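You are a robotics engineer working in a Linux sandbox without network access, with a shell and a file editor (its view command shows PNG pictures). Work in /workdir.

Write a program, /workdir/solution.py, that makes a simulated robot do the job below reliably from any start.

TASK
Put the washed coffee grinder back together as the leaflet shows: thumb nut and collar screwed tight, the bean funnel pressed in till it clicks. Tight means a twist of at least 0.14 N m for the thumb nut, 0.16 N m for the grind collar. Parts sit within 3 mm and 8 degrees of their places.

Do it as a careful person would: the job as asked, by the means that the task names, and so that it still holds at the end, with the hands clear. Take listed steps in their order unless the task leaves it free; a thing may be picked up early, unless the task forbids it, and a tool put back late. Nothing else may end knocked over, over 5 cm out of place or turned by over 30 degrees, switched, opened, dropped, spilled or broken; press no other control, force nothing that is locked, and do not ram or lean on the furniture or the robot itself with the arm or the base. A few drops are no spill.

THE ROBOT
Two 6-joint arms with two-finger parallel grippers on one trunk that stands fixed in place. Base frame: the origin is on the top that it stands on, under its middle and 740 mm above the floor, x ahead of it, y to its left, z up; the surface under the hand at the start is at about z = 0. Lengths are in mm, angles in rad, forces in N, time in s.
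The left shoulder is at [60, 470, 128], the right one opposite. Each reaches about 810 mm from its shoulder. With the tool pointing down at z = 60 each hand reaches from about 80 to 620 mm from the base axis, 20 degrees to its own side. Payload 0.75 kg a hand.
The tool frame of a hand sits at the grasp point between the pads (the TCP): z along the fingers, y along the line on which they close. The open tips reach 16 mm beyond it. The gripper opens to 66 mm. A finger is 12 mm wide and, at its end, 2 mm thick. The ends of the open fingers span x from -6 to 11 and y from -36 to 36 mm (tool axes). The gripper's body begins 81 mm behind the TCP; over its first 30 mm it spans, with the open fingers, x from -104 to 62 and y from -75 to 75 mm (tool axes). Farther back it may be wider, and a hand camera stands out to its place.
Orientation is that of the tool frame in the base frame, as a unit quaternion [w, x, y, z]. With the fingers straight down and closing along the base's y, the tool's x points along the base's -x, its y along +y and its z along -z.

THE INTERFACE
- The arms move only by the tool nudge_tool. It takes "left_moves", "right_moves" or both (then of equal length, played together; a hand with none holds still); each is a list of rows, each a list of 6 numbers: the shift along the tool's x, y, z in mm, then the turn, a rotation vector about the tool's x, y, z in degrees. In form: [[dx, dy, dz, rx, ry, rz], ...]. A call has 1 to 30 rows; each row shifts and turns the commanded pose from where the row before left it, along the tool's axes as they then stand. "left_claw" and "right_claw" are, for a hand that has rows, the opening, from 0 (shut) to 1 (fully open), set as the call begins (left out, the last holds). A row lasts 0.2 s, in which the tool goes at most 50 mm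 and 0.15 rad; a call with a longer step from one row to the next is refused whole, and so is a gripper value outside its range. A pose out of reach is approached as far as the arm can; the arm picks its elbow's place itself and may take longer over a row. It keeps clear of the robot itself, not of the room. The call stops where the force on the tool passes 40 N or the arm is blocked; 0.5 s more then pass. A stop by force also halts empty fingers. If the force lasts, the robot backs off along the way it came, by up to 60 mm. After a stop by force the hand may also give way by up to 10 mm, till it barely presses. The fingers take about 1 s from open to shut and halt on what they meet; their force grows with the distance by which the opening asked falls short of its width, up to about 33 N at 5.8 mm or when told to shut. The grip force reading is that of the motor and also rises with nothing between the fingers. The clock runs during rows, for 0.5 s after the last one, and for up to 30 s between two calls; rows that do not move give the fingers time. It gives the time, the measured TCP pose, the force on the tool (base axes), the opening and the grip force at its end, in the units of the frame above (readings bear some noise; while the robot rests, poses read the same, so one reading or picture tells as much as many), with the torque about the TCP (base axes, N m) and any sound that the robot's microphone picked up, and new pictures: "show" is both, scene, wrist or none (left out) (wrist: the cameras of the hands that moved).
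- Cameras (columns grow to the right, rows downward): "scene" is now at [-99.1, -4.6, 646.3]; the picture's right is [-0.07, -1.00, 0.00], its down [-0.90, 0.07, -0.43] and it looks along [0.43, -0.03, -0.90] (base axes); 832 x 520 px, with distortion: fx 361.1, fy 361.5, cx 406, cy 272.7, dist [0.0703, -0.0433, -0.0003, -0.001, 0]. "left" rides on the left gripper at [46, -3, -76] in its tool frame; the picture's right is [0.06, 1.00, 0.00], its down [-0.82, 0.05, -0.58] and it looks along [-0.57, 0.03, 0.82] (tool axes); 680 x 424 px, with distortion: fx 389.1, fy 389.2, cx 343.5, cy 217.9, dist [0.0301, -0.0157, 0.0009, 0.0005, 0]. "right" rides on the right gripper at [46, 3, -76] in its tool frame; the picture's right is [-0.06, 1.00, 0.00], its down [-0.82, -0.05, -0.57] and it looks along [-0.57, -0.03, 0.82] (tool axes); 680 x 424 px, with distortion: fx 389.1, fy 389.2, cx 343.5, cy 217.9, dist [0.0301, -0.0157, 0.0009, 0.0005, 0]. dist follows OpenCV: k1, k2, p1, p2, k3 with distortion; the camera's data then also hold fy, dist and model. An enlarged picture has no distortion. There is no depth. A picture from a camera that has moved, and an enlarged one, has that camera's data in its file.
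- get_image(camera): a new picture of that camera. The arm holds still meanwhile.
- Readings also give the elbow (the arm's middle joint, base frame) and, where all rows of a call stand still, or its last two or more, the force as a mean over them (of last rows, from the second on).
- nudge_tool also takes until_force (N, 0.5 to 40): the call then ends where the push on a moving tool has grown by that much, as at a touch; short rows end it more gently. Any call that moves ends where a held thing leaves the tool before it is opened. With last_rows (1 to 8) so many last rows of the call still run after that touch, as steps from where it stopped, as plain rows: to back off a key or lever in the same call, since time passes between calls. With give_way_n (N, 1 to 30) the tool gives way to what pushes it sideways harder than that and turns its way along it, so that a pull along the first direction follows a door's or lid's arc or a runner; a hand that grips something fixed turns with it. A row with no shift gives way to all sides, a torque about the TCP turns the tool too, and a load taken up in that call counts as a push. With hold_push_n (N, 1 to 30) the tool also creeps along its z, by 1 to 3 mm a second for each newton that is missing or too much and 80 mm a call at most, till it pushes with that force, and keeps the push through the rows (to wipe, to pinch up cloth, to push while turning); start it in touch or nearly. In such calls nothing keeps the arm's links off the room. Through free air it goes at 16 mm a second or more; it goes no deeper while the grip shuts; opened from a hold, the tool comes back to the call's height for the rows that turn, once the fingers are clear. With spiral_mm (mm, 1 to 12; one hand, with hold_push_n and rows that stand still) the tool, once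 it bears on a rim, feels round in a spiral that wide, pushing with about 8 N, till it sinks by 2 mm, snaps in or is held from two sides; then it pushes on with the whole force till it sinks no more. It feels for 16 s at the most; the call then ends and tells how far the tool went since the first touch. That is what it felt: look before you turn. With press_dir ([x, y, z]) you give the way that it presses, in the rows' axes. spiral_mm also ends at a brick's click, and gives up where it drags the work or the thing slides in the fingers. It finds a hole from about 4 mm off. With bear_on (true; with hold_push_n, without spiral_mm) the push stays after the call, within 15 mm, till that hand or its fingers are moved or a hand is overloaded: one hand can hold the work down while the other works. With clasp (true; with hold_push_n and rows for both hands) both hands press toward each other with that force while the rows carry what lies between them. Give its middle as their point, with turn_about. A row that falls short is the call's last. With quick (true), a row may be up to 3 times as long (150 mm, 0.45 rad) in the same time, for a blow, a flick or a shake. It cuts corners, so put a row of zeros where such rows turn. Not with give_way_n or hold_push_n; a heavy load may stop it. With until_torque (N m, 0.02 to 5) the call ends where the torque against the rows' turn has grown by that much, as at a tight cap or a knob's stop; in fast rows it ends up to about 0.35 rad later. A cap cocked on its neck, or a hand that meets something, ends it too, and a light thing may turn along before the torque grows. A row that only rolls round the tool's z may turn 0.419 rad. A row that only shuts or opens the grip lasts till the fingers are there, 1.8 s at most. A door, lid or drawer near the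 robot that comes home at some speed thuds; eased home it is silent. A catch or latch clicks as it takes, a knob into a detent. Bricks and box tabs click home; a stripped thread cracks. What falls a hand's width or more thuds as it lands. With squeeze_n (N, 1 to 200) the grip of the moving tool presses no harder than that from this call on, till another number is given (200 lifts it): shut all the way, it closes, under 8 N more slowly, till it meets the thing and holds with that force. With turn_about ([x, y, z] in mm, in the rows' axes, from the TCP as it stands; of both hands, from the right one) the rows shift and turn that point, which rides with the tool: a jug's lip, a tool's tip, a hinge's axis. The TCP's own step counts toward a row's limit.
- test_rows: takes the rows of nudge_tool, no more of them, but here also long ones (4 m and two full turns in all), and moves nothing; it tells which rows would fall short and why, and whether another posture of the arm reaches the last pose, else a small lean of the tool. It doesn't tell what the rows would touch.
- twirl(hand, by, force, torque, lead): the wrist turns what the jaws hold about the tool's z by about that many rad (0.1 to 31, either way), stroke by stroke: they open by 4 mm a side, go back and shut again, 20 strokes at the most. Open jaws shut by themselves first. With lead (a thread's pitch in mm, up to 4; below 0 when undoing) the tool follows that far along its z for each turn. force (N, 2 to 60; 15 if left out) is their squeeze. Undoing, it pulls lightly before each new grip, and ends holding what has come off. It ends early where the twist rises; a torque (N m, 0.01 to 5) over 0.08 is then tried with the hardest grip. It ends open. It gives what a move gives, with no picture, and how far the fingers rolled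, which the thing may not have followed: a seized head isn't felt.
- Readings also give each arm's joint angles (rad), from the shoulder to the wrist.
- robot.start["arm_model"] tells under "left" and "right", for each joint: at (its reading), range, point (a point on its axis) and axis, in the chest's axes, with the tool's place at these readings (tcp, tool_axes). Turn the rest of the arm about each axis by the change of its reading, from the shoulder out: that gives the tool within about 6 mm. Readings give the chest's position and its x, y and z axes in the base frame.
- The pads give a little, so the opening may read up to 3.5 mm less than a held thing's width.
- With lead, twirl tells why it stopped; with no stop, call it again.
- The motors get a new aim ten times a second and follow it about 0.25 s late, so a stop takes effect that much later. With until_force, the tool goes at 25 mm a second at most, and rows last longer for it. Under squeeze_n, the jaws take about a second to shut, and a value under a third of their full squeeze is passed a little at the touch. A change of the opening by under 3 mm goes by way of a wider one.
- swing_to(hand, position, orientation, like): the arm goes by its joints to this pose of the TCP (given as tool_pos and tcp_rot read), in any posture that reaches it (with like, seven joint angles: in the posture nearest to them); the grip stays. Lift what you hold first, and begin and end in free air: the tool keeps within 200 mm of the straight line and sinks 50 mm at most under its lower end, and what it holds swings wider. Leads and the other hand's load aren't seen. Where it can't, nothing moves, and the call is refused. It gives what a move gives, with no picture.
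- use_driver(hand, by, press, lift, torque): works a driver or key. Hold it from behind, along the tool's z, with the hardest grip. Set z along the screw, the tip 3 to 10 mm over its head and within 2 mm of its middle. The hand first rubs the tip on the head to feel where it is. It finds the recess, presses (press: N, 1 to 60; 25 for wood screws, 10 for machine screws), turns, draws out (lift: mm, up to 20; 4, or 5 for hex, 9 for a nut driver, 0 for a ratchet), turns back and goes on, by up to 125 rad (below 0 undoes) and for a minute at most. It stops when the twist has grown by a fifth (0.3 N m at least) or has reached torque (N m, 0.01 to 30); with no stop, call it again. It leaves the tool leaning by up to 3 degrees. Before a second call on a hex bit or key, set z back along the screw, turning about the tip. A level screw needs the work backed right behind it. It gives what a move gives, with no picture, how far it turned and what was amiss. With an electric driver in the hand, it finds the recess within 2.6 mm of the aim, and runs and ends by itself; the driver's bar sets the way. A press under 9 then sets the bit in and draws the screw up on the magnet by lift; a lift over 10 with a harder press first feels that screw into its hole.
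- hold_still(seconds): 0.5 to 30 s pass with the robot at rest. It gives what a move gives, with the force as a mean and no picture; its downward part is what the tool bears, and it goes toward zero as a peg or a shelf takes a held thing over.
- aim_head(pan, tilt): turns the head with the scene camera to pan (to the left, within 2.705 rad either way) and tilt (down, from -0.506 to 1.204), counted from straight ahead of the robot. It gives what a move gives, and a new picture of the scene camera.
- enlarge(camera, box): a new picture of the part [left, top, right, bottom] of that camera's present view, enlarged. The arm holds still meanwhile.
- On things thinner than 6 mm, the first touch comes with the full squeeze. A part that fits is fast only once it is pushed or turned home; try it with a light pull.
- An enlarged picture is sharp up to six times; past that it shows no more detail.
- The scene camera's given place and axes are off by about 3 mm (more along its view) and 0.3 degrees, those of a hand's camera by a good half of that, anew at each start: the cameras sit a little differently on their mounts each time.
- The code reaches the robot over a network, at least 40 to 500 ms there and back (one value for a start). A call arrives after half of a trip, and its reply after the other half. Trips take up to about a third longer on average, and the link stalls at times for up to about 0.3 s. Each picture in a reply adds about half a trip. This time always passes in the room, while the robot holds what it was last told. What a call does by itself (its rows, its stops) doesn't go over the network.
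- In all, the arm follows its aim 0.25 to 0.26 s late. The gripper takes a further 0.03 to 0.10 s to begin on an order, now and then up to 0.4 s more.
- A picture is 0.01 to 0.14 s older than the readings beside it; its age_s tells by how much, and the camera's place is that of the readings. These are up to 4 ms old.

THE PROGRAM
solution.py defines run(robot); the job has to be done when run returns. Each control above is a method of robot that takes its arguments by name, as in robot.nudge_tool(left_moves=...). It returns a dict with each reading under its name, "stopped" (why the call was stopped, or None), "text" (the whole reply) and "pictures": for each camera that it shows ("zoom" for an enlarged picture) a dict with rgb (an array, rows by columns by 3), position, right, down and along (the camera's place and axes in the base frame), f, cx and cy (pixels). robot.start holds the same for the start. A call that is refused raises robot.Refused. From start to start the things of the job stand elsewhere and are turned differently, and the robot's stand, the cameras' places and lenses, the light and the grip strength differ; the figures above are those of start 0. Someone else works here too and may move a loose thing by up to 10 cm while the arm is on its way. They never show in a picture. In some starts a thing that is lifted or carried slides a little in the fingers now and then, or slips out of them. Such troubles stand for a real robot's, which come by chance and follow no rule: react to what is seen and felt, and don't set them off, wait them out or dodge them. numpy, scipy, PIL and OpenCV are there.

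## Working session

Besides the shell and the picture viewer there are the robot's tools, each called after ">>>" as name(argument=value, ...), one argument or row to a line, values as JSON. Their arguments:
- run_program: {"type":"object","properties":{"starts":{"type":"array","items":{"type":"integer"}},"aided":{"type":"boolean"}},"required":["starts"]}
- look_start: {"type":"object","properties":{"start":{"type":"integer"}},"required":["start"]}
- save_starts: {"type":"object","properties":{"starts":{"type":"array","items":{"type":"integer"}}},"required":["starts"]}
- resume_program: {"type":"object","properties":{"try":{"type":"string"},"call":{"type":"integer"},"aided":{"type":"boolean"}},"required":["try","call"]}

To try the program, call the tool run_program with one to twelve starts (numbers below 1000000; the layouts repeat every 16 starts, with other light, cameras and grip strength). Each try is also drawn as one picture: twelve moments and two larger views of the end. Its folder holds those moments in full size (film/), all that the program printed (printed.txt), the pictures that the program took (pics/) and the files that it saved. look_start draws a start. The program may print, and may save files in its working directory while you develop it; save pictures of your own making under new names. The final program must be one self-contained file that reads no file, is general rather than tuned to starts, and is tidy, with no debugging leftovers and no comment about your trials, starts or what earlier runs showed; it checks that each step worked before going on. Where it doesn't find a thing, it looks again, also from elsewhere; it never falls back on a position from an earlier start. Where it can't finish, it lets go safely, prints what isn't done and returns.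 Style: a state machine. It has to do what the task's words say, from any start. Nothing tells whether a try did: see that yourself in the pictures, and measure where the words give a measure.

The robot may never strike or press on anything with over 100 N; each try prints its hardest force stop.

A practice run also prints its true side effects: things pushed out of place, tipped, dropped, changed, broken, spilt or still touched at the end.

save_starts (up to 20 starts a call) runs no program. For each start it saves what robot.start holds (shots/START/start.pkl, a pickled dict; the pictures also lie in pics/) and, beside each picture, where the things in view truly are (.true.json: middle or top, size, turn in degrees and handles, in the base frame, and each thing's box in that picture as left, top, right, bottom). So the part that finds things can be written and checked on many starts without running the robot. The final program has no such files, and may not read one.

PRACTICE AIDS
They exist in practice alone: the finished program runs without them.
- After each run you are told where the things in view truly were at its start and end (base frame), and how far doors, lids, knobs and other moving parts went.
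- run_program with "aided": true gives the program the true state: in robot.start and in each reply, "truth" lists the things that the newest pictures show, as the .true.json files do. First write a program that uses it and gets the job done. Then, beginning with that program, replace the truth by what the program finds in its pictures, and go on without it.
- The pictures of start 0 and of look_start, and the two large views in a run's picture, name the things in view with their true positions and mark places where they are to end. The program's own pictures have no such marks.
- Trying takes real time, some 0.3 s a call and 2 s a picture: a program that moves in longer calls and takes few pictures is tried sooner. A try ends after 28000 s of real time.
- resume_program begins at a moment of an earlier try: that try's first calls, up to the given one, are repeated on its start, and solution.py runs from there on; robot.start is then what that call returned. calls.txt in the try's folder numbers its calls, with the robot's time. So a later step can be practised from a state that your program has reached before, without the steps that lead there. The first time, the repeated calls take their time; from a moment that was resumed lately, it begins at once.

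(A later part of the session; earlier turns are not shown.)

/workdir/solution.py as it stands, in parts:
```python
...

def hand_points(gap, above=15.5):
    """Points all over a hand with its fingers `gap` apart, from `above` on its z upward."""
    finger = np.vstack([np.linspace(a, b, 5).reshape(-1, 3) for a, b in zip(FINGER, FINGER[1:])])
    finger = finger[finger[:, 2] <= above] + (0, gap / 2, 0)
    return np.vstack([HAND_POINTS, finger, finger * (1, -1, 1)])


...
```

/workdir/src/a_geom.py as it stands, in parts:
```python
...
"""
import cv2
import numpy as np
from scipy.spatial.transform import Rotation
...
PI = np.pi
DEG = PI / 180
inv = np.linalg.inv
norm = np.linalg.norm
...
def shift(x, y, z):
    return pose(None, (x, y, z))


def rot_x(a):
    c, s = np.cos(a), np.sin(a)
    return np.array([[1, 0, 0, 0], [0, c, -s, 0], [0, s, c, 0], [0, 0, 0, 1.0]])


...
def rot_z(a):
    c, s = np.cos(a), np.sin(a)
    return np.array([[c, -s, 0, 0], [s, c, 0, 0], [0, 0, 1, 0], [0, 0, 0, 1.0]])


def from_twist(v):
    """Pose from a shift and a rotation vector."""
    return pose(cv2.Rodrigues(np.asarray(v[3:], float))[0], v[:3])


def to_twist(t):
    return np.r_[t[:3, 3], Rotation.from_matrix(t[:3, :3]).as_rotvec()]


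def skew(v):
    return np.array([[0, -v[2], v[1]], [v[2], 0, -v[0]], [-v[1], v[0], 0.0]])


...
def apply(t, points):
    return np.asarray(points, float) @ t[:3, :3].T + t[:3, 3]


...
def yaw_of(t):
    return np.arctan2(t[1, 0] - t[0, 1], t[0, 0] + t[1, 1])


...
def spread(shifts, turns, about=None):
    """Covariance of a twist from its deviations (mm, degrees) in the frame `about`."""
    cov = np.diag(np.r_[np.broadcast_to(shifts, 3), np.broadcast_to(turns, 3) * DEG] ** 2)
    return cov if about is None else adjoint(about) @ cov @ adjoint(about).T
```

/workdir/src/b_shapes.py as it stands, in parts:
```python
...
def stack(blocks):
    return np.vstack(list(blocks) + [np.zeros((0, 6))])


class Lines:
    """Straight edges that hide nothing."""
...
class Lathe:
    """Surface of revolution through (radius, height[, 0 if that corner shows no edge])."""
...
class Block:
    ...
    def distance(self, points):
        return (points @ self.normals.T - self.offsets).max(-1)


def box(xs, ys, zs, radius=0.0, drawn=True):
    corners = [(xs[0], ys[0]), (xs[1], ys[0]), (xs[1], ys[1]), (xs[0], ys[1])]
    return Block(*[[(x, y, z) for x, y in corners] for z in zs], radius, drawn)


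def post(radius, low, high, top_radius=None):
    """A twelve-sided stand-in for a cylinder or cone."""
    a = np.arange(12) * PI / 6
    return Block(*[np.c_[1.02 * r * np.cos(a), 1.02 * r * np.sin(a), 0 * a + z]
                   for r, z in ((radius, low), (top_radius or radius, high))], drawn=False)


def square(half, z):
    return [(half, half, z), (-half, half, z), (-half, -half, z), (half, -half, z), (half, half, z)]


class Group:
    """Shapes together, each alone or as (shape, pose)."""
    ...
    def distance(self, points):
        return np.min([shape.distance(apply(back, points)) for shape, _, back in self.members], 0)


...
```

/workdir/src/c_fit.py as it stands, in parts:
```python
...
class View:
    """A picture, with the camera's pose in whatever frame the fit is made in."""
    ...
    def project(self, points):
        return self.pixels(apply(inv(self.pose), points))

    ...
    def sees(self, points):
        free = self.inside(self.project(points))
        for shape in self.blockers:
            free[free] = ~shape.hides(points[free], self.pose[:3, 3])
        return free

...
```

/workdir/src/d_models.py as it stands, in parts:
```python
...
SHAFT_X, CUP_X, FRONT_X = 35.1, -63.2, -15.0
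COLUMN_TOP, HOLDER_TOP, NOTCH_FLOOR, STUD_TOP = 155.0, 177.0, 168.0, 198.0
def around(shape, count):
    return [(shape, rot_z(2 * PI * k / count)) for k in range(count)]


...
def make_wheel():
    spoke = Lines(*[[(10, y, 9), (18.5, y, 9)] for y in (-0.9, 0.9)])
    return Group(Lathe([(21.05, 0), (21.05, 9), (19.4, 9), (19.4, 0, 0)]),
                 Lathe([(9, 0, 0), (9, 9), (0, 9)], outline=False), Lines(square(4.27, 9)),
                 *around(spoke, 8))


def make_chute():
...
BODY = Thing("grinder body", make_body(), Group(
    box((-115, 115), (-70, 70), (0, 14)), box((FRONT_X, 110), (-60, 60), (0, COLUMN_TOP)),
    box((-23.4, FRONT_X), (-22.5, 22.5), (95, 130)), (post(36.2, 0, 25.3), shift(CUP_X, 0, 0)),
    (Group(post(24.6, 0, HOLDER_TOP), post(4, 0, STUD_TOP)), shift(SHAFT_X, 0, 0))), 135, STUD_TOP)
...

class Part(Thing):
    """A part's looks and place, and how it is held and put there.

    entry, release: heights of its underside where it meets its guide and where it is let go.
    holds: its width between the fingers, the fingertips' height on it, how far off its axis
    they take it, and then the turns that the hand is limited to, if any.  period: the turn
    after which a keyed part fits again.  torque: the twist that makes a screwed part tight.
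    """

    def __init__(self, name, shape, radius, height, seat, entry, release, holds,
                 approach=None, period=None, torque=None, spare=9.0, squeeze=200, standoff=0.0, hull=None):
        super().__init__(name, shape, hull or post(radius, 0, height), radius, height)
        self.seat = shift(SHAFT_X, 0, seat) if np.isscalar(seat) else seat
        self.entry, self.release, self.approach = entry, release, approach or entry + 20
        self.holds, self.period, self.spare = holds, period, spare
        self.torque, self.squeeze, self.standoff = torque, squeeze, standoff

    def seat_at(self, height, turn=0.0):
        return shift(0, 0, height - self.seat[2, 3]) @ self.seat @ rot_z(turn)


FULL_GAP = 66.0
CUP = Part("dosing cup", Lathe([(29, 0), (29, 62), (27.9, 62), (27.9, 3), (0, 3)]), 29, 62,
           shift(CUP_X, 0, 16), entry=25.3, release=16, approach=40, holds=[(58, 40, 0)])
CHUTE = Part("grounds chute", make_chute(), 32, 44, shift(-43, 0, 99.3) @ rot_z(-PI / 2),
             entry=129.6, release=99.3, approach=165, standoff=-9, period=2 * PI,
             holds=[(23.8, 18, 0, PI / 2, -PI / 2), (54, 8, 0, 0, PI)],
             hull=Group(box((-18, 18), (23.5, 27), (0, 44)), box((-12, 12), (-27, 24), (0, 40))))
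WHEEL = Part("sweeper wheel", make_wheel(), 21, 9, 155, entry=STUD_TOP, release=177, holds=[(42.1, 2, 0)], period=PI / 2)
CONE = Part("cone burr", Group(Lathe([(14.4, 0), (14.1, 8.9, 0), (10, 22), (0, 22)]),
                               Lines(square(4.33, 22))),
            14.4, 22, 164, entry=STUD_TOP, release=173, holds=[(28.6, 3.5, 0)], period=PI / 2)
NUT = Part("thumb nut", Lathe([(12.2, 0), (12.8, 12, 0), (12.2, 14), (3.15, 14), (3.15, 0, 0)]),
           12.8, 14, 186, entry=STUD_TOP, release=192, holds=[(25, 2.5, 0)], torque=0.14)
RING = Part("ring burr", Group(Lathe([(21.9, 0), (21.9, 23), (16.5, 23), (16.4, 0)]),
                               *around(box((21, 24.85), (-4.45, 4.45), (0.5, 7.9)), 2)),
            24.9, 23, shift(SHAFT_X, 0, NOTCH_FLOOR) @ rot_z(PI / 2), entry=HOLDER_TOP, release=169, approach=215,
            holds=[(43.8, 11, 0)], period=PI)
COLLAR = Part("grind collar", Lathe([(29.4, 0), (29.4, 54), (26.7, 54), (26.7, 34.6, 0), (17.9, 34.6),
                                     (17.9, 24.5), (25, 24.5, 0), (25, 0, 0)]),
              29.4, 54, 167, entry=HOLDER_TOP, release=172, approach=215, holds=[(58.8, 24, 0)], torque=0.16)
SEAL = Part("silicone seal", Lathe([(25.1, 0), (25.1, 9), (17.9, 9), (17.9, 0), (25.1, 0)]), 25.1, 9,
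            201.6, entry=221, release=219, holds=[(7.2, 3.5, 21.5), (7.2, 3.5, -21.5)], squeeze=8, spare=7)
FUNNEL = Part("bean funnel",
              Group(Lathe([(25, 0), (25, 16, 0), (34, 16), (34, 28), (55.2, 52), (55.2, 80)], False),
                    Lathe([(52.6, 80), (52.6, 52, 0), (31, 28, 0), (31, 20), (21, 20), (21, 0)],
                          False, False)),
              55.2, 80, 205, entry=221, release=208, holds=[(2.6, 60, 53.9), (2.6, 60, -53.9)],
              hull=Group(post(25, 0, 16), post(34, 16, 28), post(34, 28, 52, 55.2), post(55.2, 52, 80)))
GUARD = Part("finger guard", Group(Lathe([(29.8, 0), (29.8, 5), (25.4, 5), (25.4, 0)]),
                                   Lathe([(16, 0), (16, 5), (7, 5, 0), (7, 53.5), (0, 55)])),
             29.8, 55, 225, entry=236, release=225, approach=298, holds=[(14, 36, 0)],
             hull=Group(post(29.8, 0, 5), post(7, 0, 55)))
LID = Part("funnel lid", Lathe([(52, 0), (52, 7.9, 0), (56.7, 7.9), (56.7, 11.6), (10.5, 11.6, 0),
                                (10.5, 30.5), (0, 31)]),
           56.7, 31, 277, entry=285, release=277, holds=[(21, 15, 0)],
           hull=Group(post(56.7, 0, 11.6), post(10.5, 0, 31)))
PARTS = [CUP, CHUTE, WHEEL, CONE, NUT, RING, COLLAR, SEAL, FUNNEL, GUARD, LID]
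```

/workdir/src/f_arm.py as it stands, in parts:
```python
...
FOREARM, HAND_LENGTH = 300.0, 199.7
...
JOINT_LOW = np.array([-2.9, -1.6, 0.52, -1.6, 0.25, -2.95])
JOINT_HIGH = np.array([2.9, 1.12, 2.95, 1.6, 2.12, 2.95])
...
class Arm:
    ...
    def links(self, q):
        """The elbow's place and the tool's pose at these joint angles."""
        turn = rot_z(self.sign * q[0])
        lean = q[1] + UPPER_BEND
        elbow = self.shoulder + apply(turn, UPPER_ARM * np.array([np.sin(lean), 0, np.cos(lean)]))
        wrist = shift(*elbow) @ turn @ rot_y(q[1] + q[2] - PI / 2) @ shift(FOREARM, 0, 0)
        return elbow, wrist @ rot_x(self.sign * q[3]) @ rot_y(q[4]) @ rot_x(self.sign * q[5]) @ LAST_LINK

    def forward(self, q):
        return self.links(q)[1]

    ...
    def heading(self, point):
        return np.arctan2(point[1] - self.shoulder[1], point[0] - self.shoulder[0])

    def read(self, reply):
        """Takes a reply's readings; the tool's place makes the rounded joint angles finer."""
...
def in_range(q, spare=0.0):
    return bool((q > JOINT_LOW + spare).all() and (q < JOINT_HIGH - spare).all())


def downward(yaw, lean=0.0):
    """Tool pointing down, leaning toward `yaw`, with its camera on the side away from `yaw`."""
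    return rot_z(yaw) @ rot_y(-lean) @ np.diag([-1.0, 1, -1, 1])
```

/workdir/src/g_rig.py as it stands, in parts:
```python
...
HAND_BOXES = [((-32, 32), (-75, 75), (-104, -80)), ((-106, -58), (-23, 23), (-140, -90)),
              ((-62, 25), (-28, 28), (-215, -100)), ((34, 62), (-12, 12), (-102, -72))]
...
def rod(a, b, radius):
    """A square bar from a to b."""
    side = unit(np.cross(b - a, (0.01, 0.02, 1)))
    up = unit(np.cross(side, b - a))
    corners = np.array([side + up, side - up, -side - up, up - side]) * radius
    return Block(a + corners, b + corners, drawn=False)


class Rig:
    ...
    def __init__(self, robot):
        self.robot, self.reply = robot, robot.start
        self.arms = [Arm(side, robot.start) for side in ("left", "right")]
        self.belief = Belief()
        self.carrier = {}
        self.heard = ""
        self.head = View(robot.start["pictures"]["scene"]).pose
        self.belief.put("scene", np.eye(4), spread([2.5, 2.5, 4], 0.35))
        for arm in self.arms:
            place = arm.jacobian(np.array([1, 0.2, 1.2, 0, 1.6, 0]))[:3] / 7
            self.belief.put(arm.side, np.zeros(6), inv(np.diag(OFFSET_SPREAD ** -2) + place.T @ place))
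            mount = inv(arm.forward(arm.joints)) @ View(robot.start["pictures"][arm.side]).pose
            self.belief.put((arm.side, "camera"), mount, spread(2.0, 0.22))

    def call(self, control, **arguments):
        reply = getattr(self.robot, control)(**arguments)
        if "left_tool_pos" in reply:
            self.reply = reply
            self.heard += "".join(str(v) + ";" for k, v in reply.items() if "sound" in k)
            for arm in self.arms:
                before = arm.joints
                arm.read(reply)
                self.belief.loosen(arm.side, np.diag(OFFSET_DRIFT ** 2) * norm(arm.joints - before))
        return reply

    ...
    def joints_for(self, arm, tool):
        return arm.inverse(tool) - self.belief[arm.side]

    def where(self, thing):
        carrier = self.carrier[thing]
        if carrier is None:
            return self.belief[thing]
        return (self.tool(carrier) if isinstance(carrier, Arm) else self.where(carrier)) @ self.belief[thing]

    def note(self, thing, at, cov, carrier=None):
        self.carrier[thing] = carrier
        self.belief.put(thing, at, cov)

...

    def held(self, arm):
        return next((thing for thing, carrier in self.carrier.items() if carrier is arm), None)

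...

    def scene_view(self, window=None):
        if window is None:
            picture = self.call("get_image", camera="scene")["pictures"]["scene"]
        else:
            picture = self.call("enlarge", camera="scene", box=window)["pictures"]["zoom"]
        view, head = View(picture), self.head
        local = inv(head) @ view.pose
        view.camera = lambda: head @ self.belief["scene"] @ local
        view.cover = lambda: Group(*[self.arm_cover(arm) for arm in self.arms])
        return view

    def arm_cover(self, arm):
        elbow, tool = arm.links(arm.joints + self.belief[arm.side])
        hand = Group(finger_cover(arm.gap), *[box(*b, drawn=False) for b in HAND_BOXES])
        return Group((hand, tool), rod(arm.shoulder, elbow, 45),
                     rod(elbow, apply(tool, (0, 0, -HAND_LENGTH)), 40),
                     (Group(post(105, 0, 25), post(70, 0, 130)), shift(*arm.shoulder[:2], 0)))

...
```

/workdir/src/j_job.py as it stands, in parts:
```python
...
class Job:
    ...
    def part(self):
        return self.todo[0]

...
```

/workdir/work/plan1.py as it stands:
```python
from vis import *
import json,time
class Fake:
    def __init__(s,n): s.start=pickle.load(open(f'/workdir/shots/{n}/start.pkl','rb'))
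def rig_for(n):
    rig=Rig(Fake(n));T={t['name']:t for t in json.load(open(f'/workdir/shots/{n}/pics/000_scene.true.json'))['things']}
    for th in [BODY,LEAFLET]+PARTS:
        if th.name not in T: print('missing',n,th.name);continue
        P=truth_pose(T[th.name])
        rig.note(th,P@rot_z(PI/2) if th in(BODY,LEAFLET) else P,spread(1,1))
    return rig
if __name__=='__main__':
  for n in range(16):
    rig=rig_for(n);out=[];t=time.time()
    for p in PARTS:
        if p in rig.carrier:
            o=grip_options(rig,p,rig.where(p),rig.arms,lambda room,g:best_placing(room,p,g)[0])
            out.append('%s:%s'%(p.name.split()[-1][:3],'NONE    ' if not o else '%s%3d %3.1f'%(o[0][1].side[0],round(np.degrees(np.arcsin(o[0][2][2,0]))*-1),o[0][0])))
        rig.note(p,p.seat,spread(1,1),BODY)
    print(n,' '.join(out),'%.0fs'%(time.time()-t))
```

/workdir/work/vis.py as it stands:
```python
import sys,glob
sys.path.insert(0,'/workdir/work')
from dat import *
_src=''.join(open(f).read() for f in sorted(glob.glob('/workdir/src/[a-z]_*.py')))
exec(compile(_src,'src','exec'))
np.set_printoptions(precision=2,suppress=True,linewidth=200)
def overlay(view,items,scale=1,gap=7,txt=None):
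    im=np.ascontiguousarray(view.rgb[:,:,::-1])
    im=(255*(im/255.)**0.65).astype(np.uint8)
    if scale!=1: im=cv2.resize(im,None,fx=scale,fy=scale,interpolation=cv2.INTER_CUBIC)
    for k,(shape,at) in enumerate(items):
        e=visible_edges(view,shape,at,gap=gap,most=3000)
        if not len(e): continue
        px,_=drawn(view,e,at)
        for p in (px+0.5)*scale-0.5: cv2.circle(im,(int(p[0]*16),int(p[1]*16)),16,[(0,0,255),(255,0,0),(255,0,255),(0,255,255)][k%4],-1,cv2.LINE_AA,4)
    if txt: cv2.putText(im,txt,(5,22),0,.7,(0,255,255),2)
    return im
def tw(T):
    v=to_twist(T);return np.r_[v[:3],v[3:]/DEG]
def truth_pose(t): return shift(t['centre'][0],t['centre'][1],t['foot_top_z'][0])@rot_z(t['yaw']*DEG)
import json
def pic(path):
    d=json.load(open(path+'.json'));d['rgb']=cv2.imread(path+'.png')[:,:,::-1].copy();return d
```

```bash
cd /workdir && cp -r src work/src_011 && python - <<'E'
import re
p='src/d_models.py';s=open(p).read()
i=s.index('class Part(Thing):')
s=s[:i]+'''FULL_GAP = 66.0
TURNS = np.arange(24) * PI / 12
LEANS = np.array([-40, -30, -20, -10, 0, 8, 16, 24, 32, 40, 48, 54]) * DEG
SKEWS = [(a * DEG, b * DEG) for a in (0, -10, 10, -18, 18) for b in (0, -10, 10)]


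class Hold:
    """Where the fingers take a part.

    width: of the part between them.  tips: the fingertips' height on it.  spot: their middle,
    ahead of and beside its axis.  turns, leans, skews: how the hand may stand to it.
    seats: whether the part can be put in while held so.
    """

    def __init__(self, width, tips, spot=(0, 0), turns=TURNS, leans=LEANS, skews=SKEWS[:1], seats=True):
        self.width, self.tips, self.spot, self.seats = width, tips, spot, seats
        self.turns, self.leans, self.skews = turns, leans, skews


def wall_holds(width, tips, radius):
    return [Hold(width, tips, (0, side * radius)) for side in (1, -1)]


class Part(Thing):
    """A part's looks and place, and how it is held and put there.

    approach, entry, release: heights of its underside where it is brought, where it meets its
    guide and where it is let go.  standoff: how far in front of its place it is brought.
    period: the turn after which a keyed part fits again.  spare: room for each open finger.
    thread: pitch, twist that makes it tight, and the squeeze for turning it.
    """

    def __init__(self, name, shape, radius, height, seat, entry, release, holds, approach=None,
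                 standoff=0.0, period=None, thread=None, spare=9.0, squeeze=200, hull=None):
        super().__init__(name, shape, hull or post(radius, 0, height), radius, height)
        self.seat = shift(SHAFT_X, 0, seat) if np.isscalar(seat) else seat
        self.entry, self.release, self.approach = entry, release, approach or entry + 20
        self.holds, self.period, self.spare = holds, period, spare
        self.thread, self.squeeze, self.standoff = thread, squeeze, standoff

    def seat_at(self, height, turn=0.0):
        return shift(0, 0, height - self.seat[2, 3]) @ self.seat @ rot_z(turn)


CUP = Part("dosing cup", Lathe([(29, 0), (29, 62), (27.9, 62), (27.9, 3), (0, 3)]), 29, 62,
           shift(CUP_X, 0, 16), entry=25.3, release=16, approach=40, holds=[Hold(58, 40)])
CHUTE = Part("grounds chute", make_chute(), 32, 44, shift(-43, 0, 99.3) @ rot_z(-PI / 2),
             entry=129.6, release=99.3, approach=165, standoff=-9, period=2 * PI,
             holds=[Hold(23.8, 18, turns=[PI / 2], leans=LEANS[3:], skews=SKEWS),
                    Hold(23.8, 18, turns=[-PI / 2], leans=LEANS[:6], skews=SKEWS),
                    Hold(36, 24, (25.2, 0), [PI / 2], LEANS[:3], SKEWS[:3], seats=False),
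                    Hold(36, 24, (-25.2, 0), [-PI / 2], LEANS[6:], SKEWS[:3], seats=False),
                    Hold(54, 8, turns=[0, PI], seats=False)],
             hull=Group(box((-18, 18), (23.5, 27), (0, 44)), box((-12, 12), (-27, 24), (0, 40))))
WHEEL = Part("sweeper wheel", make_wheel(), 21, 9, 155, entry=STUD_TOP, release=177,
             holds=[Hold(42.1, 2)], period=PI / 2)
CONE = Part("cone burr", Group(Lathe([(14.4, 0), (14.1, 8.9, 0), (10, 22), (0, 22)]),
                               Lines(square(4.33, 22))),
            14.4, 22, 164, entry=STUD_TOP, release=173, holds=[Hold(28.6, 3.5)], period=PI / 2)
NUT = Part("thumb nut", Lathe([(12.2, 0), (12.8, 12, 0), (12.2, 14), (3.15, 14), (3.15, 0, 0)]),
           12.8, 14, 186, entry=STUD_TOP, release=192, holds=[Hold(25, 2.5)], thread=(1.0, 0.14, 26))
RING = Part("ring burr", Group(Lathe([(21.9, 0), (21.9, 23), (16.5, 23), (16.4, 0)]),
                               *around(box((21, 24.85), (-4.45, 4.45), (0.5, 7.9)), 2)),
            24.9, 23, shift(SHAFT_X, 0, NOTCH_FLOOR) @ rot_z(PI / 2), entry=HOLDER_TOP, release=169,
            approach=215, holds=[Hold(43.8, 11)], period=PI)
COLLAR = Part("grind collar", Lathe([(29.4, 0), (29.4, 54), (26.7, 54), (26.7, 34.6, 0), (17.9, 34.6),
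                                     (17.9, 24.5), (25, 24.5, 0), (25, 0, 0)]),
              29.4, 54, 161, entry=HOLDER_TOP, release=170, approach=215, holds=[Hold(58.8, 24)],
              thread=(3.0, 0.16, 16))
SEAL = Part("silicone seal", Lathe([(25.1, 0), (25.1, 9), (17.9, 9), (17.9, 0), (25.1, 0)]), 25.1, 9,
            195.8, entry=215, release=213, holds=wall_holds(7.2, 3.5, 21.5), squeeze=8, spare=7)
FUNNEL = Part("bean funnel",
              Group(Lathe([(25, 0), (25, 16, 0), (34, 16), (34, 28), (55.2, 52), (55.2, 80)], False),
                    Lathe([(52.6, 80), (52.6, 52, 0), (31, 28, 0), (31, 20), (21, 20), (21, 0)],
                          False, False)),
              55.2, 80, 205, entry=215, release=205, holds=wall_holds(2.6, 60, 53.9),
              hull=Group(post(25, 0, 16), post(34, 16, 28), post(34, 28, 52, 55.2), post(55.2, 52, 80)))
GUARD = Part("finger guard", Group(Lathe([(29.8, 0), (29.8, 5), (25.4, 5), (25.4, 0)]),
                                   Lathe([(16, 0), (16, 5), (7, 5, 0), (7, 53.5), (0, 55)])),
             29.8, 55, 225, entry=236, release=225, approach=298, holds=[Hold(14, 36)],
             hull=Group(post(29.8, 0, 5), post(7, 0, 55)))
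LID = Part("funnel lid", Lathe([(52, 0), (52, 7.9, 0), (56.7, 7.9), (56.7, 11.6), (10.5, 11.6, 0),
                                (10.5, 30.5), (0, 31)]),
           56.7, 31, 277, entry=285, release=277, holds=[Hold(21, 15)],
           hull=Group(post(56.7, 0, 11.6), post(10.5, 0, 31)))
PARTS = [CUP, CHUTE, WHEEL, CONE, NUT, RING, COLLAR, SEAL, FUNNEL, GUARD, LID]


'''
open(p,'w').write(s)
E
cat > src/h_plan.py <<'E'
# ---------------------------------------------------------------- choosing grips and ways

FINGERTIP = np.array([(-1.3, 0, 15.5), (8.6, 0, 15.5)])
FINGER = np.array([[(-1.3, 0, 15.5), (8.6, 0, 15.5), (8.6, 2, 15.5), (-1.3, 2, 15.5)],
                   [(-15.3, 3.6, -25), (16.5, 4.3, -25), (16.7, 19.2, -25), (-15.3, 19.2, -25)],
                   [(-30, 5, -62), (30, 5, -62), (30, 29, -62), (-30, 29, -62)]])
PAD = (3.6, 0, 11)
POLE = Group(post(55, 0, 35), rod(np.zeros(3), np.array([-130.0, 0, 600]), 28))
ARM_BASE = Group(post(105, 0, 25), post(75, 0, 150))


def grid_points(xs, ys, zs, pitch):
    axes = [np.linspace(a, b, int((b - a) / pitch) + 2) if b > a else [a] for a, b in (xs, ys, zs)]
    return np.stack(np.meshgrid(*axes), -1).reshape(-1, 3)


def hand_points(gap, above=15.5):
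    """Points all over a hand with its fingers `gap` apart, from `above` on its z upward."""
    finger = np.vstack([np.linspace(a, b, 5).reshape(-1, 3) for a, b in zip(FINGER, FINGER[1:])])
    finger = finger[finger[:, 2] <= above] + (0, gap / 2, 0)
    rail, *rest = [grid_points(*b, pitch) for b, pitch in zip(HAND_BOXES, (22, 26, 45, 30))]
    rail[:, 0] *= np.interp(np.abs(rail[:, 1]), (20, 75), (1, 0.65))
    return np.vstack([rail, *rest, finger, finger * (1, -1, 1)])


def part_points(part):
    rim = part.radius * np.c_[np.cos(TURNS[::2]), np.sin(TURNS[::2]), np.zeros(12)]
    return np.vstack([rim, rim + (0, 0, part.height), rim / 2])


def raised(at, by):
    return shift(0, 0, by) @ at


def about(point, turn):
    """A rotation, given as a vector, about a point."""
    return shift(*point) @ from_twist(np.r_[0, 0, 0, turn]) @ shift(*np.negative(point))


def cheapest(options):
    return sorted((option for option in options if option[0] < np.inf), key=lambda option: option[0])


class Grip:
    """The tool's pose in a part's frame.

    It leans about the line on which the fingers close.  Where room is short it also stands
    askew to the part, which then squares itself up between the closing fingers.
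    """

    def __init__(self, part, hold, turn, lean, skew):
        self.hold, self.lean, self.skew = hold, lean, np.array([skew[0], 0, skew[1]])
        self.opening = min(FULL_GAP, hold.width + 2 * part.spare + 50 * norm(skew))
        self.rise = part.height - hold.tips + 10
        tool = downward(turn, lean)
        x, y, _ = apply(rot_z(turn), (*hold.spot, 0)) - apply(tool, PAD)
        self.square = shift(x, y, hold.tips - apply(tool, FINGERTIP)[:, 2].min()) @ tool
        self.pose = self.square @ about(PAD, self.skew)
        self.cost = 2.5 * lean ** 2 + 0.5 * (lean < 0) + 4 * norm(skew)


def all_grips(part):
    return [Grip(part, hold, turn, lean, skew) for hold in part.holds for turn in hold.turns
            for lean in hold.leans for skew in hold.skews]


class Room:
    """What an arm has to keep clear of."""

    def __init__(self, rig, arm, without=()):
        self.rig, self.arm = rig, arm
        self.solids = [(thing.hull, inv(rig.where(thing)), thing.radius) for thing in rig.carrier
                       if thing not in without and not rig.in_hand(thing)]
        self.solids += [(POLE, np.eye(4), 170)] + [(ARM_BASE, shift(*-a.shoulder[:2], 0), 110)
                                                   for a in rig.arms]
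        self.wall = max([620] + [rig.where(t)[0, 3] + min(t.radius, 100) + 20 for t in rig.carrier])

    def distances(self, points, most=60.0):
        found = np.minimum(most, self.wall - points[:, 0])
        for hull, back, radius in self.solids:
            local = apply(back, points)
            near = np.hypot(local[:, 0], local[:, 1]) < radius + most
            if near.any():
                found[near] = np.minimum(found[near], hull.distance(local[near]))
        return found

    def clearance(self, postures, points, floor=0.0):
        """The least room, over some joint angles, for the forearm and points that ride on the tool."""
        cloud = []
        for q in postures:
            elbow, tool = self.arm.links(q + self.rig.belief[self.arm.side])
            forearm = np.linspace(apply(tool, (0, 0, -HAND_LENGTH)), elbow, 8)[:6] - (0, 0, 35)
            cloud += [apply(tool, points), forearm]
        cloud = np.vstack(cloud)
        return min(self.distances(cloud).min(), cloud[:, 2].min() - floor)

    def strain(self, q):
        """How awkward a posture is for the arm; infinite out of its range."""
        wrist = apply(self.arm.forward(q), (0, 0, -HAND_LENGTH)) - self.arm.shoulder
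        if not in_range(q) or norm(wrist[:2]) < 140:
            return np.inf
        edge = np.minimum(q - JOINT_LOW, JOINT_HIGH - q).clip(None, 0.3) / 0.3
        return 0.5 * q[3] ** 2 + 0.04 * q[5] ** 2 + ((1 - edge) ** 2).sum()

    def cost(self, tools, points, wanted=25):
        """How awkward and tight the worst of some tool poses is."""
        postures = [self.rig.joints_for(self.arm, tool) for tool in tools]
        if not all(map(in_range, postures)):
            return np.inf
        room = self.clearance(postures, points, floor=-wanted)
        return max(map(self.strain, postures)) + 3 * max(0, 1 - room / wanted) ** 2 if room > 3 else np.inf

    def way_to(self, goal, points):
        """Joint angles to pass on the way to `goal`, well clear of everything; None if none."""
        start = self.arm.joints

        def clear(a, b):
            count = int(np.abs(b - a) @ [500, 500, 400, 250, 250, 100] / 22) + 2
            return self.clearance(np.linspace(a, b, count), points)

        ends = [min(30, clear(q, q) - 2) for q in (start, goal)]
        if clear(start, goal) >= min(ends):
            return [goal]
        rng, best = np.random.default_rng(0), (-np.inf, None)
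        for attempt in range(120):
            bold = 0.15 + attempt / 150
            vias = [start + share * (goal - start) + bold * rng.normal([0, -0.7, 0.1, 0, 0.2, 0],
                                                                       [0.3, 0.5, 0.7, 0, 0.5, 0])
                    for share in sorted(rng.uniform([0, 0.5], [0.5, 1]))]
            if max(map(self.strain, vias)) == np.inf:
                continue
            room = np.inf
            for a, b, need in zip([start, *vias], [*vias, goal], (ends[0], 30, ends[1])):
                room = min(room, clear(a, b) - need)
                if room < best[0]:
                    break
            if room > best[0]:
                best = room, [*vias, goal]
            if room >= 0:
                break
        return best[1] if best[0] > -min(12, min(ends) / 2) else None

    def viewpoints(self, spots, distance, near=None):
        """Tool poses from which the hand's camera sees some spots, cheapest first: (cost, pose)."""
        arm, middle, options = self.arm, spots.mean(0), []
        lens, points = self.rig.lenses[arm], hand_points(FULL_GAP)
        lens.blockers = [Group(*[(hull, inv(back)) for hull, back, _ in self.solids])]
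        for swing in np.arange(-4, 5) * 0.3:
            for lean in np.array([-24, -12, 0, 12, 24]) * DEG:
                for away in distance * np.array([1, 1.3, 1.7]):
                    tool = downward(arm.heading(middle) + swing, lean)
                    camera = tool @ self.rig.belief[arm.side, "camera"]
                    move = shift(*(middle - apply(camera, (0, -0.15 * away, away))))
                    cost = self.cost([move @ tool], points, wanted=45) + away / distance + lean ** 2
                    if cost < np.inf:
                        lens.pose = move @ camera
                        cost += 5 * (1 - lens.sees(spots).mean())
                        if near is not None:
                            cost += 0.5 * norm(to_twist(inv(near) @ tool)[3:])
                        options.append((cost, move @ tool))
        return cheapest(options)


def take_cost(room, grip, at):
    return room.cost([at @ grip.pose, raised(at @ grip.pose, grip.rise)], hand_points(grip.opening))


def seat_options(room, part, grip_pose, width):
    """Ways to hold a part over its seat, cheapest first: (cost, the part's turn)."""
    body, points = room.rig.where(BODY), hand_points(min(FULL_GAP, width + 8), above=-20)
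    turns = np.arange(0, 2 * PI - 0.01, part.period) if part.period else TURNS
    return cheapest((room.cost([body @ part.seat_at(z, turn) @ grip_pose
                                for z in (part.release, part.approach)], points, wanted=15), turn)
                    for turn in turns)


def rest_options(room, grip, spot):
    """Ways to hold a part on a spot of the table, cheapest first: (cost, the part's pose)."""
    facing = room.arm.heading(spot[:3, 3]) - np.arctan2(-grip.square[0, 1], grip.square[1, 1])
    poses = [spot @ rot_z(facing + turn) for turn in np.arange(-3, 4) * PI / 6]
    return cheapest((room.cost([at @ grip.square, raised(at @ grip.square, grip.rise)],
                               hand_points(grip.opening)), at) for at in poses)


class Planner:
    """Chooses how one part gets to its seat: at once, or by way of a handier spot."""

    def __init__(self, rig, part):
        self.rig, self.part, self.grips = rig, part, all_grips(part)
        self.rooms = {arm: Room(rig, arm, [part]) for arm in rig.arms}
        self.seatings = {}

    def takes(self, at):
        """Ways to take the part where it stands at a pose, cheapest first: (cost, arm, grip)."""
        return cheapest((take_cost(room, grip, at) + grip.cost, arm, grip)
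                        for arm, room in self.rooms.items() for grip in self.grips)

    def seat_cost(self, arm, grip):
        period = self.part.period
        key = arm, grip.hold, grip.lean, period and round(yaw_of(grip.square @ rot_x(PI)) % period, 2)
        if key not in self.seatings:
            options = grip.hold.seats and seat_options(self.rooms[arm], self.part, grip.square, grip.hold.width)
            self.seatings[key] = options[0][0] if options else np.inf
        return self.seatings[key]

    def direct(self, at):
        return cheapest((cost + self.seat_cost(arm, grip), arm, grip, None) for cost, arm, grip in self.takes(at))

    def free_spots(self):
        room, points = self.rooms[self.rig.arms[0]], part_points(self.part)
        spots = [shift(x, y, 0) for x in range(110, 480, 40) for y in range(-280, 281, 40)]
        return [spot for spot in spots if room.distances(apply(spot, points)).min() > 32]

    def relays(self, at):
        takes = {}
        for take in self.takes(at):
            takes.setdefault((take[1], take[2].hold, take[2].lean), take)
        lasts = cheapest((self.seat_cost(arm, grip) + grip.cost, arm, grip)
                         for arm in self.rig.arms for grip in self.grips)
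        legs, keyed = [], self.part.period == 2 * PI
        for _, placer, last in lasts[:1]:
            for spot in self.free_spots():
                for second, _ in rest_options(self.rooms[placer], last, spot)[:1]:
                    firsts = ([(cost + more, arm, grip, rest)
                               for more, rest in rest_options(self.rooms[arm], grip, spot)[:7 if keyed else 1]]
                              for cost, arm, grip in takes.values())
                    legs += [(leg[0] + second, leg) for leg in next(filter(None, firsts), [])]
        return cheapest((then[0] + first / 2, arm, grip, rest)
                        for _, (first, arm, grip, rest) in cheapest(legs)[:30 if keyed else 6]
                        for then in self.direct(rest)[:1])

    def options(self, relay_cost):
        """All the ways, cheapest first: (cost, arm, grip, resting pose or None)."""
        at = self.rig.where(self.part)
        options = self.direct(at)
        if not options or options[0][0] > relay_cost:
            options += [(cost + relay_cost, *rest) for cost, *rest in self.relays(at)]
        return cheapest(options)


E
python - <<'E'
p='/workdir/src/h_plan.py';s=open(p).read()
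s=s.replace('''def hand_points(gap, above=15.5):''','''@functools.lru_cache(256)
def hand_points(gap, above=15.5):''')
open(p,'w').write(s)
p='/workdir/src/a_geom.py';s=open(p).read()
s=s.replace('import cv2\n','import functools\n\nimport cv2\n')
open(p,'w').write(s)
p='/workdir/src/g_rig.py';s=open(p).read()
s=s.replace('''        self.heard = ""
        self.head = View(robot.start["pictures"]["scene"]).pose
''','''        self.heard = ""
        self.lenses = {arm: View(robot.start["pictures"][arm.side]) for arm in self.arms}
        self.overview = View(robot.start["pictures"]["scene"])
''').replace('''View(robot.start["pictures"][arm.side]).pose
''','''self.lenses[arm].pose
''').replace('''"".join(str(v) + ";" for k, v in reply.items() if "sound" in k)''','''str(reply.get("heard") or "")''')
s=s.replace('''    def held(self, arm):''','''    def in_hand(self, thing):
        return isinstance(self.carrier.get(thing), Arm)

    def held(self, arm):''')
i=s.index('    def scene_view(');j=s.index('    def arm_cover')
s=s[:i]+'''    def scene_view(self, picture):
        view = View(picture)
        given = view.pose
        view.camera = lambda: given @ self.belief["scene"]
        view.cover = lambda: Group(*[self.arm_cover(arm) for arm in self.arms], POLE)
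        return view

    def aim_head(self, pan, tilt):
        self.overview = self.scene_view(self.call("aim_head", pan=pan, tilt=tilt)["pictures"]["scene"])
        return self.overview

    def enlarge(self, middle, width):
        size = np.array([self.overview.width, self.overview.height])
        half = size * width / size[0] / 2
        middle = np.clip(middle, half, size - half)
        window = np.round(np.r_[middle - half, middle + half]).astype(int).tolist()
        return self.call("enlarge", camera="scene", box=window)["pictures"]["zoom"]

    def close_view(self, point):
        """An enlarged picture of the scene around a point."""
        return self.scene_view(self.enlarge(self.overview.project(point), self.overview.width / 4))

    def wide_view(self, points, zoom=2.5):
        """One sharp picture of the scene around many points, put together from enlarged ones."""
        over = self.overview
        pixels = over.project(points).clip(0, (over.width, over.height))
        low, span = pixels.min(0), np.ptp(pixels, axis=0)
        width = 1.06 * max(span[0] / 3, span[1] / 2 * over.width / over.height)
        tiles = [self.enlarge(low + span * (u, v), width) for u in (1 / 6, 1 / 2, 5 / 6) for v in (1 / 4, 3 / 4)]
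        focal, (cx, cy) = zoom * over.focal[0], zoom * (over.centre - low)
        canvas = np.empty((*(zoom * span[::-1]).astype(int), 3), np.uint8)
        canvas[:] = np.median(tiles[3]["rgb"], (0, 1))
        for tile in tiles:
            scale = focal / tile["f"]
            warp = np.array([[scale, 0, cx - scale * tile["cx"]], [0, scale, cy - scale * tile["cy"]]])
            cv2.warpAffine(np.ascontiguousarray(tile["rgb"]), warp, canvas.shape[1::-1], canvas,
                           borderMode=cv2.BORDER_TRANSPARENT)
        return self.scene_view({**tiles[0], "rgb": canvas, "f": focal, "cx": cx, "cy": cy})

'''+s[j:]
open(p,'w').write(s)
E
cat > work/plan2.py <<'E'
from plan1 import *
for n in map(int,sys.argv[1:]):
    rig=rig_for(n);out=[];t=time.time()
    for p in PARTS:
        if p in rig.carrier:
            P=Planner(rig,p);o=P.options(1.2)
            def f(o,at):
                g=o[2];c=P.rooms[o[1]].clearance([rig.joints_for(o[1],raised(at@g.pose,r)) for r in (0,g.rise)],hand_points(g.opening),-99)
                return '%s%d%s%s/%.1f%s'%(o[1].side[0],round(g.lean/DEG),'' if not g.skew.any() else 's%d,%d'%tuple(np.round(g.skew[::2]/DEG)),'w%d'%g.hold.width if p is CHUTE else '',o[0],'(c%d)'%c if c<15 else '')
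            out.append(p.name.split()[-1][:3]+':'+('NONE' if not o else f(o[0],rig.where(p))+('' if o[0][3] is None else '>'+f(P.direct(o[0][3])[0],o[0][3]))))
        rig.note(p,p.seat,spread(1,1),BODY)
    print(n,' '.join(out),'%.0fs'%(time.time()-t))
E
(python work/plan2.py 1 13 0 2 3 4 5 6 > work/o1 &  python work/plan2.py 7 8 9 10 11 12 14 15 > work/o2; wait); cat work/o1 work/o2
```

```text
1 cup:r16/0.4 chu:r24s-18,10w23/3.1>l0w23/0.3 whe:l8/0.2 bur:l16/0.5 nut:l8/0.2 bur:l8/0.3 col:l16/0.9(c12) sea:l16/0.3 fun:l32/1.0 gua:r8/3.1>l32/1.8 lid:r40/1.7 19s
13 cup:r16/0.4 chu:NONE whe:r16/0.2 bur:l8/1.5>r16/0.2 nut:l16/1.5>r16/0.2 bur:l-10/1.8>r16/0.2 col:l0/1.4>r16/0.2 sea:r32/1.0 fun:r24/0.5 gua:r32/2.2 lid:r32/1.1 19s
0 cup:l16/0.4 chu:l0w23/0.7 whe:r16/0.2 bur:l24/0.5 nut:l24/0.9 bur:r32/2.1 col:l24/0.5 sea:l24/0.7 fun:r24/0.5 gua:r32/2.5 lid:r32/1.1 9s
2 cup:l16/0.4 chu:l0w23/1.4(c12) whe:l0/0.0 bur:l0/0.0 nut:l0/0.0 bur:l0/0.1 col:l8/0.1 sea:l0/0.0 fun:l24/0.4 gua:r0/2.0>l24/0.8 lid:r0/1.6>l16/0.4 19s
3 cup:r16/0.4 chu:l0w23/0.5 whe:l0/0.0 bur:l0/0.0 nut:l0/0.0 bur:l16/2.4(c4)>l0/0.0 col:l0/0.0 sea:l0/0.0 fun:r24/0.5 gua:r16/2.2>l24/0.8 lid:l24/0.4 9s
missing 4 leaflet
4 cup:r16/0.4 chu:l0w23/0.7 whe:l16/0.3 bur:l16/0.5 nut:l16/0.4 bur:l24/0.8 col:l24/0.6 sea:l16/0.6 fun:l24/0.7 gua:r0/3.7>l32/2.5 lid:r0/2.1>l32/0.9 9s
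5 cup:r16/0.4 chu:l0w23/0.8 whe:l8/0.1 bur:l0/0.5 nut:l-20/1.0 bur:l8/0.1 col:l8/0.0 sea:l8/0.1 fun:l32/0.9 gua:r0/2.0>l24/0.8 lid:r40/1.6 10s
missing 6 leaflet
6 cup:r16/0.4 chu:r24w23/1.0 whe:r16/0.3 bur:l0/1.4>r16/0.2 nut:l0/1.4>r16/0.2 bur:l0/1.5>r16/0.3 col:l0/1.6>r16/0.2 sea:l0/1.4>r16/0.2 fun:r24/0.5 gua:r32/3.4(c7) lid:r32/1.1 25s
missing 7 leaflet
7 cup:r16/0.4 chu:l0w54/1.4>r8w23/0.1 whe:l0/1.4>r16/0.2 bur:l0/1.4>r16/0.2 nut:l0/1.4>r16/0.2 bur:r32/1.4 col:r16/0.2 sea:l0/1.4>r16/0.2 fun:r24/0.5 gua:r32/2.3 lid:r32/1.1 35s
8 cup:r24/1.0 chu:l-10w23/1.7>r8w23/0.1 whe:l0/1.4>r16/0.2 bur:r16/0.2 nut:r16/0.2 bur:l0/1.5>r16/0.3 col:r16/0.3 sea:l0/1.4>r16/0.2 fun:r24/0.5 gua:r32/2.2 lid:r32/1.1 27s
9 cup:l16/0.4 chu:l8w23/0.2 whe:l0/0.0 bur:l0/0.2 nut:l0/0.1 bur:l0/0.1 col:l8/0.0 sea:l0/0.0 fun:r0/1.3>l8/0.1 gua:r0/2.0>l24/0.8 lid:r0/1.6>l16/0.4 16s
10 cup:l16/0.4 chu:l8w23/0.3 whe:l8/0.2 bur:l8/0.2 nut:l8/0.2 bur:l16/0.2 col:l16/0.2 sea:l16/0.2 fun:r32/1.1 gua:l32/2.1 lid:r40/1.7 9s
11 cup:r16/0.4 chu:l24w23/1.4 whe:l24/0.5 bur:l24/1.1 nut:r16/0.2 bur:l24/0.9 col:r32/0.9 sea:l24/1.0 fun:r8/0.1 gua:r24/1.1 lid:r16/0.3 15s
12 cup:l16/0.4 chu:l0w54/1.4>r8w23/0.1 whe:r8/0.1 bur:l0/1.3>r8/0.1 nut:l32/1.1 bur:l32/1.1 col:l32/1.1 sea:l32/1.2 fun:r16/0.2 gua:r24/1.1 lid:r24/0.5 18s
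missing 14 leaflet
14 cup:r16/0.4 chu:l0w23/0.3 whe:l-10/1.9>l16/0.3 bur:l16/0.4 nut:l16/0.4 bur:l16/0.5 col:l24/0.5 sea:l16/0.7 fun:r40/1.6 gua:r0/3.7>l32/2.5 lid:r0/2.1>l32/0.9 16s
15 cup:r16/0.4 chu:l8w23/0.2 whe:l16/0.3 bur:l16/0.3 nut:r16/0.2 bur:l24/0.9 col:r16/0.7 sea:l16/0.2 fun:r16/0.3 gua:r32/2.2 lid:r24/0.9 7s
```

```bash
cd /workdir && cat > work/t4.py <<'E'
from plan1 import *
for n,p in ((13,CHUTE),(1,CHUTE),(3,RING),(0,RING)):
    rig=rig_for(n);at=rig.where(p);P=Planner(rig,p);print(n,at[:2,3],round(yaw_of(at)/DEG))
    out=[]
    for arm in rig.arms:
      for g in P.grips:
        qs=[rig.joints_for(arm,raised(at@g.pose,r)) for r in (0,g.rise)]
        s=max(map(P.rooms[arm].strain,qs))
        if s<np.inf: out.append((round(P.rooms[arm].clearance(qs,hand_points(g.opening),-99),1),round(s,1),round(g.cost,1),arm.side,g.hold.width,round(g.lean/DEG),round(yaw_of(at@g.square@rot_x(PI))/DEG),np.round(g.skew/DEG),np.round(qs[0],1)))
    for o in sorted(out,key=lambda o:-o[0])[:7]: print('  ',*o)
E
python work/t4.py
```

```text
13 [577. -21.] 171
   1.1 0.5 2.4 right 36 -40 81 [  0.   0. -10.] [0.5 0.9 0.9 0.6 1.  1.8]
   0.8 0.5 1.8 right 36 48 -99 [0. 0. 0.] [ 0.5  0.9  1.   0.9  0.9 -1.3]
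   0.7 0.5 1.7 right 36 -40 81 [0. 0. 0.] [0.5 0.9 0.9 0.6 1.  2. ]
   0.7 0.5 1.9 right 36 40 -99 [  0.   0. -10.] [ 0.5  0.9  0.8  0.6  1.  -1.3]
   0.4 0.4 1.2 right 36 40 -99 [0. 0. 0.] [ 0.5  1.   0.8  0.6  1.  -1.1]
   0.4 0.7 2.2 right 36 54 -99 [0. 0. 0.] [ 0.5  0.9  1.   1.1  0.8 -1.5]
   0.1 0.4 1.9 right 36 40 -99 [ 0.  0. 10.] [ 0.5  1.   0.8  0.6  1.  -1. ]
1 [526.  22.] -54
   19.7 1.3 1.9 right 23.8 24 -144 [-18.   0.  10.] [0.7 1.  0.6 0.3 1.  0.1]
   6.8 0.1 2.2 right 23.8 32 -144 [-18.   0.  10.] [ 0.7  0.9  0.9  0.4  0.7 -0. ]
   1.3 0.2 2.0 right 23.8 32 -144 [-18.   0.   0.] [ 0.7  0.9  0.9  0.4  0.8 -0.2]
   0.0 0.1 1.8 right 23.8 32 -144 [-10.   0.  10.] [0.8 0.9 0.9 0.1 0.8 0.2]
   -2.6 0.2 2.2 right 23.8 32 -144 [-18.   0. -10.] [ 0.7  0.9  0.8  0.3  0.8 -0.3]
   -2.7 1.2 2.2 right 23.8 -30 36 [10.  0. 10.] [ 0.8  0.9  0.9  0.1  0.8 -2.9]
   -3.4 0.9 1.5 left 23.8 8 -144 [18.  0. 10.] [ 0.8  1.   0.7 -0.1  1.2  1.2]
3 [403.  85.] -4
   20.3 1.2 1.8 right 43.8 48 -64 [0. 0. 0.] [ 0.8  1.1  0.7  0.9  1.2 -1.5]
   19.4 1.2 2.2 right 43.8 54 -64 [0. 0. 0.] [ 0.8  1.1  0.8  1.   1.2 -1.6]
   18.0 1.9 1.2 right 43.8 40 -64 [0. 0. 0.] [ 0.8  1.1  0.6  0.7  1.3 -1.3]
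   5.7 0.8 2.2 right 43.8 54 -79 [0. 0. 0.] [ 0.8  0.9  1.1  1.1  0.8 -1.6]
   4.4 0.1 0.2 left 43.8 16 71 [0. 0. 0.] [ 0.7  0.6  1.4  0.3  1.1 -1.3]
   4.2 0.6 1.8 right 43.8 48 -79 [0. 0. 0.] [ 0.8  0.9  1.1  0.9  0.9 -1.4]
   2.7 0.0 0.0 left 43.8 0 176 [0. 0. 0.] [ 0.8  0.7  1.2 -0.   1.2  0.8]
0 [529. -30.] -173
   25.8 0.7 1.8 right 43.8 48 -83 [0. 0. 0.] [ 0.5  1.   0.9  0.9  1.1 -1.5]
   25.1 0.6 1.7 right 43.8 -40 97 [0. 0. 0.] [0.6 1.  0.8 0.7 1.1 1.8]
   24.4 0.6 1.2 right 43.8 40 -83 [0. 0. 0.] [ 0.6  1.   0.8  0.7  1.1 -1.4]
   23.3 1.2 1.2 right 43.8 -30 97 [0. 0. 0.] [0.6 1.  0.7 0.5 1.2 1.9]
   22.9 1.1 0.8 right 43.8 32 -83 [0. 0. 0.] [ 0.6  1.   0.7  0.5  1.2 -1.2]
   21.1 0.9 2.2 right 43.8 54 -83 [0. 0. 0.] [ 0.5  1.   1.   1.   1.1 -1.7]
   11.7 0.2 0.8 right 43.8 32 -98 [0. 0. 0.] [ 0.6  0.9  0.9  0.5  1.  -1. ]
```

```bash
cd /workdir && python - <<'E'
p='src/d_models.py';s=open(p).read()
s=s.replace('LEANS[:3], SKEWS[:3], seats','LEANS[:3], SKEWS, seats').replace('LEANS[6:], SKEWS[:3], seats','LEANS[6:], SKEWS, seats')
s=s.replace('''hull=Group(post(25, 0, 16), post(34, 16, 28), post(34, 28, 52, 55.2), post(55.2, 52, 80)))''','''hull=Group(post(25, 0, 16), post(34, 16, 28), post(34, 28, 52, 55.2),
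                         *around(box((48, 55.2), (-23, 23), (52, 80)), 8)))''')
open(p,'w').write(s)
p='src/h_plan.py';s=open(p).read()
s=s.replace('''        return max(map(self.strain, postures)) + 3 * max(0, 1 - room / wanted) ** 2 if room > 3 else np.inf
''','''        tight = 3 * max(0, 1 - room / wanted) ** 2 + 0.5 * max(0, 10 - room) if room > 3 else np.inf
        return max(map(self.strain, postures)) + tight
''')
open(p,'w').write(s)
E
python work/t4.py | head -16; (python work/plan2.py 1 13 0 > work/o1 &  python work/plan2.py 3 4 6 > work/o2; wait); cat work/o1 work/o2
```

```text
13 [577. -21.] 171
   17.0 1.7 2.5 right 36 48 -99 [-10.   0.   0.] [ 0.5  1.1  0.6  0.8  1.2 -1.3]
   16.9 1.8 2.7 right 36 48 -99 [-10.   0. -10.] [ 0.5  1.1  0.6  0.8  1.2 -1.4]
   16.3 1.5 2.7 right 36 48 -99 [-10.   0.  10.] [ 0.5  1.1  0.6  0.9  1.2 -1.1]
   16.1 1.2 2.9 right 36 54 -99 [-10.   0.   0.] [ 0.5  1.1  0.8  1.   1.1 -1.4]
   15.7 1.2 3.2 right 36 54 -99 [-10.   0. -10.] [ 0.5  1.1  0.7  1.   1.1 -1.6]
   15.3 1.2 3.2 right 36 54 -99 [-10.   0.  10.] [ 0.4  1.1  0.8  1.   1.1 -1.3]
   1.1 0.5 2.4 right 36 -40 81 [  0.   0. -10.] [0.5 0.9 0.9 0.6 1.  1.8]
1 [526.  22.] -54
   19.7 1.3 1.9 right 23.8 24 -144 [-18.   0.  10.] [0.7 1.  0.6 0.3 1.  0.1]
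   6.8 0.1 2.2 right 23.8 32 -144 [-18.   0.  10.] [ 0.7  0.9  0.9  0.4  0.7 -0. ]
   1.3 0.2 2.0 right 23.8 32 -144 [-18.   0.   0.] [ 0.7  0.9  0.9  0.4  0.8 -0.2]
   0.0 0.1 1.8 right 23.8 32 -144 [-10.   0.  10.] [0.8 0.9 0.9 0.1 0.8 0.2]
   -2.6 0.2 2.2 right 23.8 32 -144 [-18.   0. -10.] [ 0.7  0.9  0.8  0.3  0.8 -0.3]
   -2.7 1.2 2.2 right 23.8 -30 36 [10.  0. 10.] [ 0.8  0.9  0.9  0.1  0.8 -2.9]
   -3.4 0.9 1.5 left 23.8 8 -144 [18.  0. 10.] [ 0.8  1.   0.7 -0.1  1.2  1.2]
1 cup:r16/0.4 chu:r24s-18,10w23/3.1>l0w23/0.3 whe:l8/0.2 bur:l16/0.5 nut:l8/0.2 bur:l8/0.3 col:l16/0.9(c12) sea:l16/0.3 fun:l32/1.0 gua:r8/4.5>l32/3.3 lid:r40/1.7 22s
13 cup:r16/0.4 chu:r48s-10,0w36/3.9>r8w23/0.2 whe:r16/0.2 bur:l8/1.5>r16/0.2 nut:l16/1.5>r16/0.2 bur:l-10/1.8>r16/0.2 col:l0/1.4>r16/0.2 sea:r32/1.0 fun:r24/0.5 gua:r32/3.7 lid:r32/1.1 28s
0 cup:l16/0.4 chu:l0w23/0.7 whe:r16/0.2 bur:l24/0.5 nut:l24/0.9 bur:r32/2.1 col:l24/0.5 sea:l24/0.7 fun:r24/0.5 gua:r32/4.0 lid:r32/1.1 9s
3 cup:r16/0.4 chu:l0w23/0.5 whe:l0/0.0 bur:l0/0.0 nut:l0/0.0 bur:r48/3.0>l0/0.0 col:l0/0.0 sea:l0/0.0 fun:r24/0.5 gua:r16/2.3>l16/0.9 lid:l24/0.4 10s
missing 4 leaflet
4 cup:r16/0.4 chu:l0w23/0.7 whe:l16/0.3 bur:l16/0.5 nut:l16/0.4 bur:l24/0.8 col:l24/0.6 sea:l16/0.6 fun:l24/0.7 gua:r0/5.3>l32/4.1 lid:r0/2.1>l32/0.9 9s
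missing 6 leaflet
6 cup:r16/0.4 chu:r24w23/1.0 whe:r16/0.3 bur:l0/1.4>r16/0.2 nut:l0/1.4>r16/0.2 bur:l0/1.5>r16/0.3 col:l0/1.6>r16/0.2 sea:l0/1.4>r16/0.2 fun:r24/0.5 gua:r-20/5.3>r32/3.4 lid:r32/1.1 24s
```

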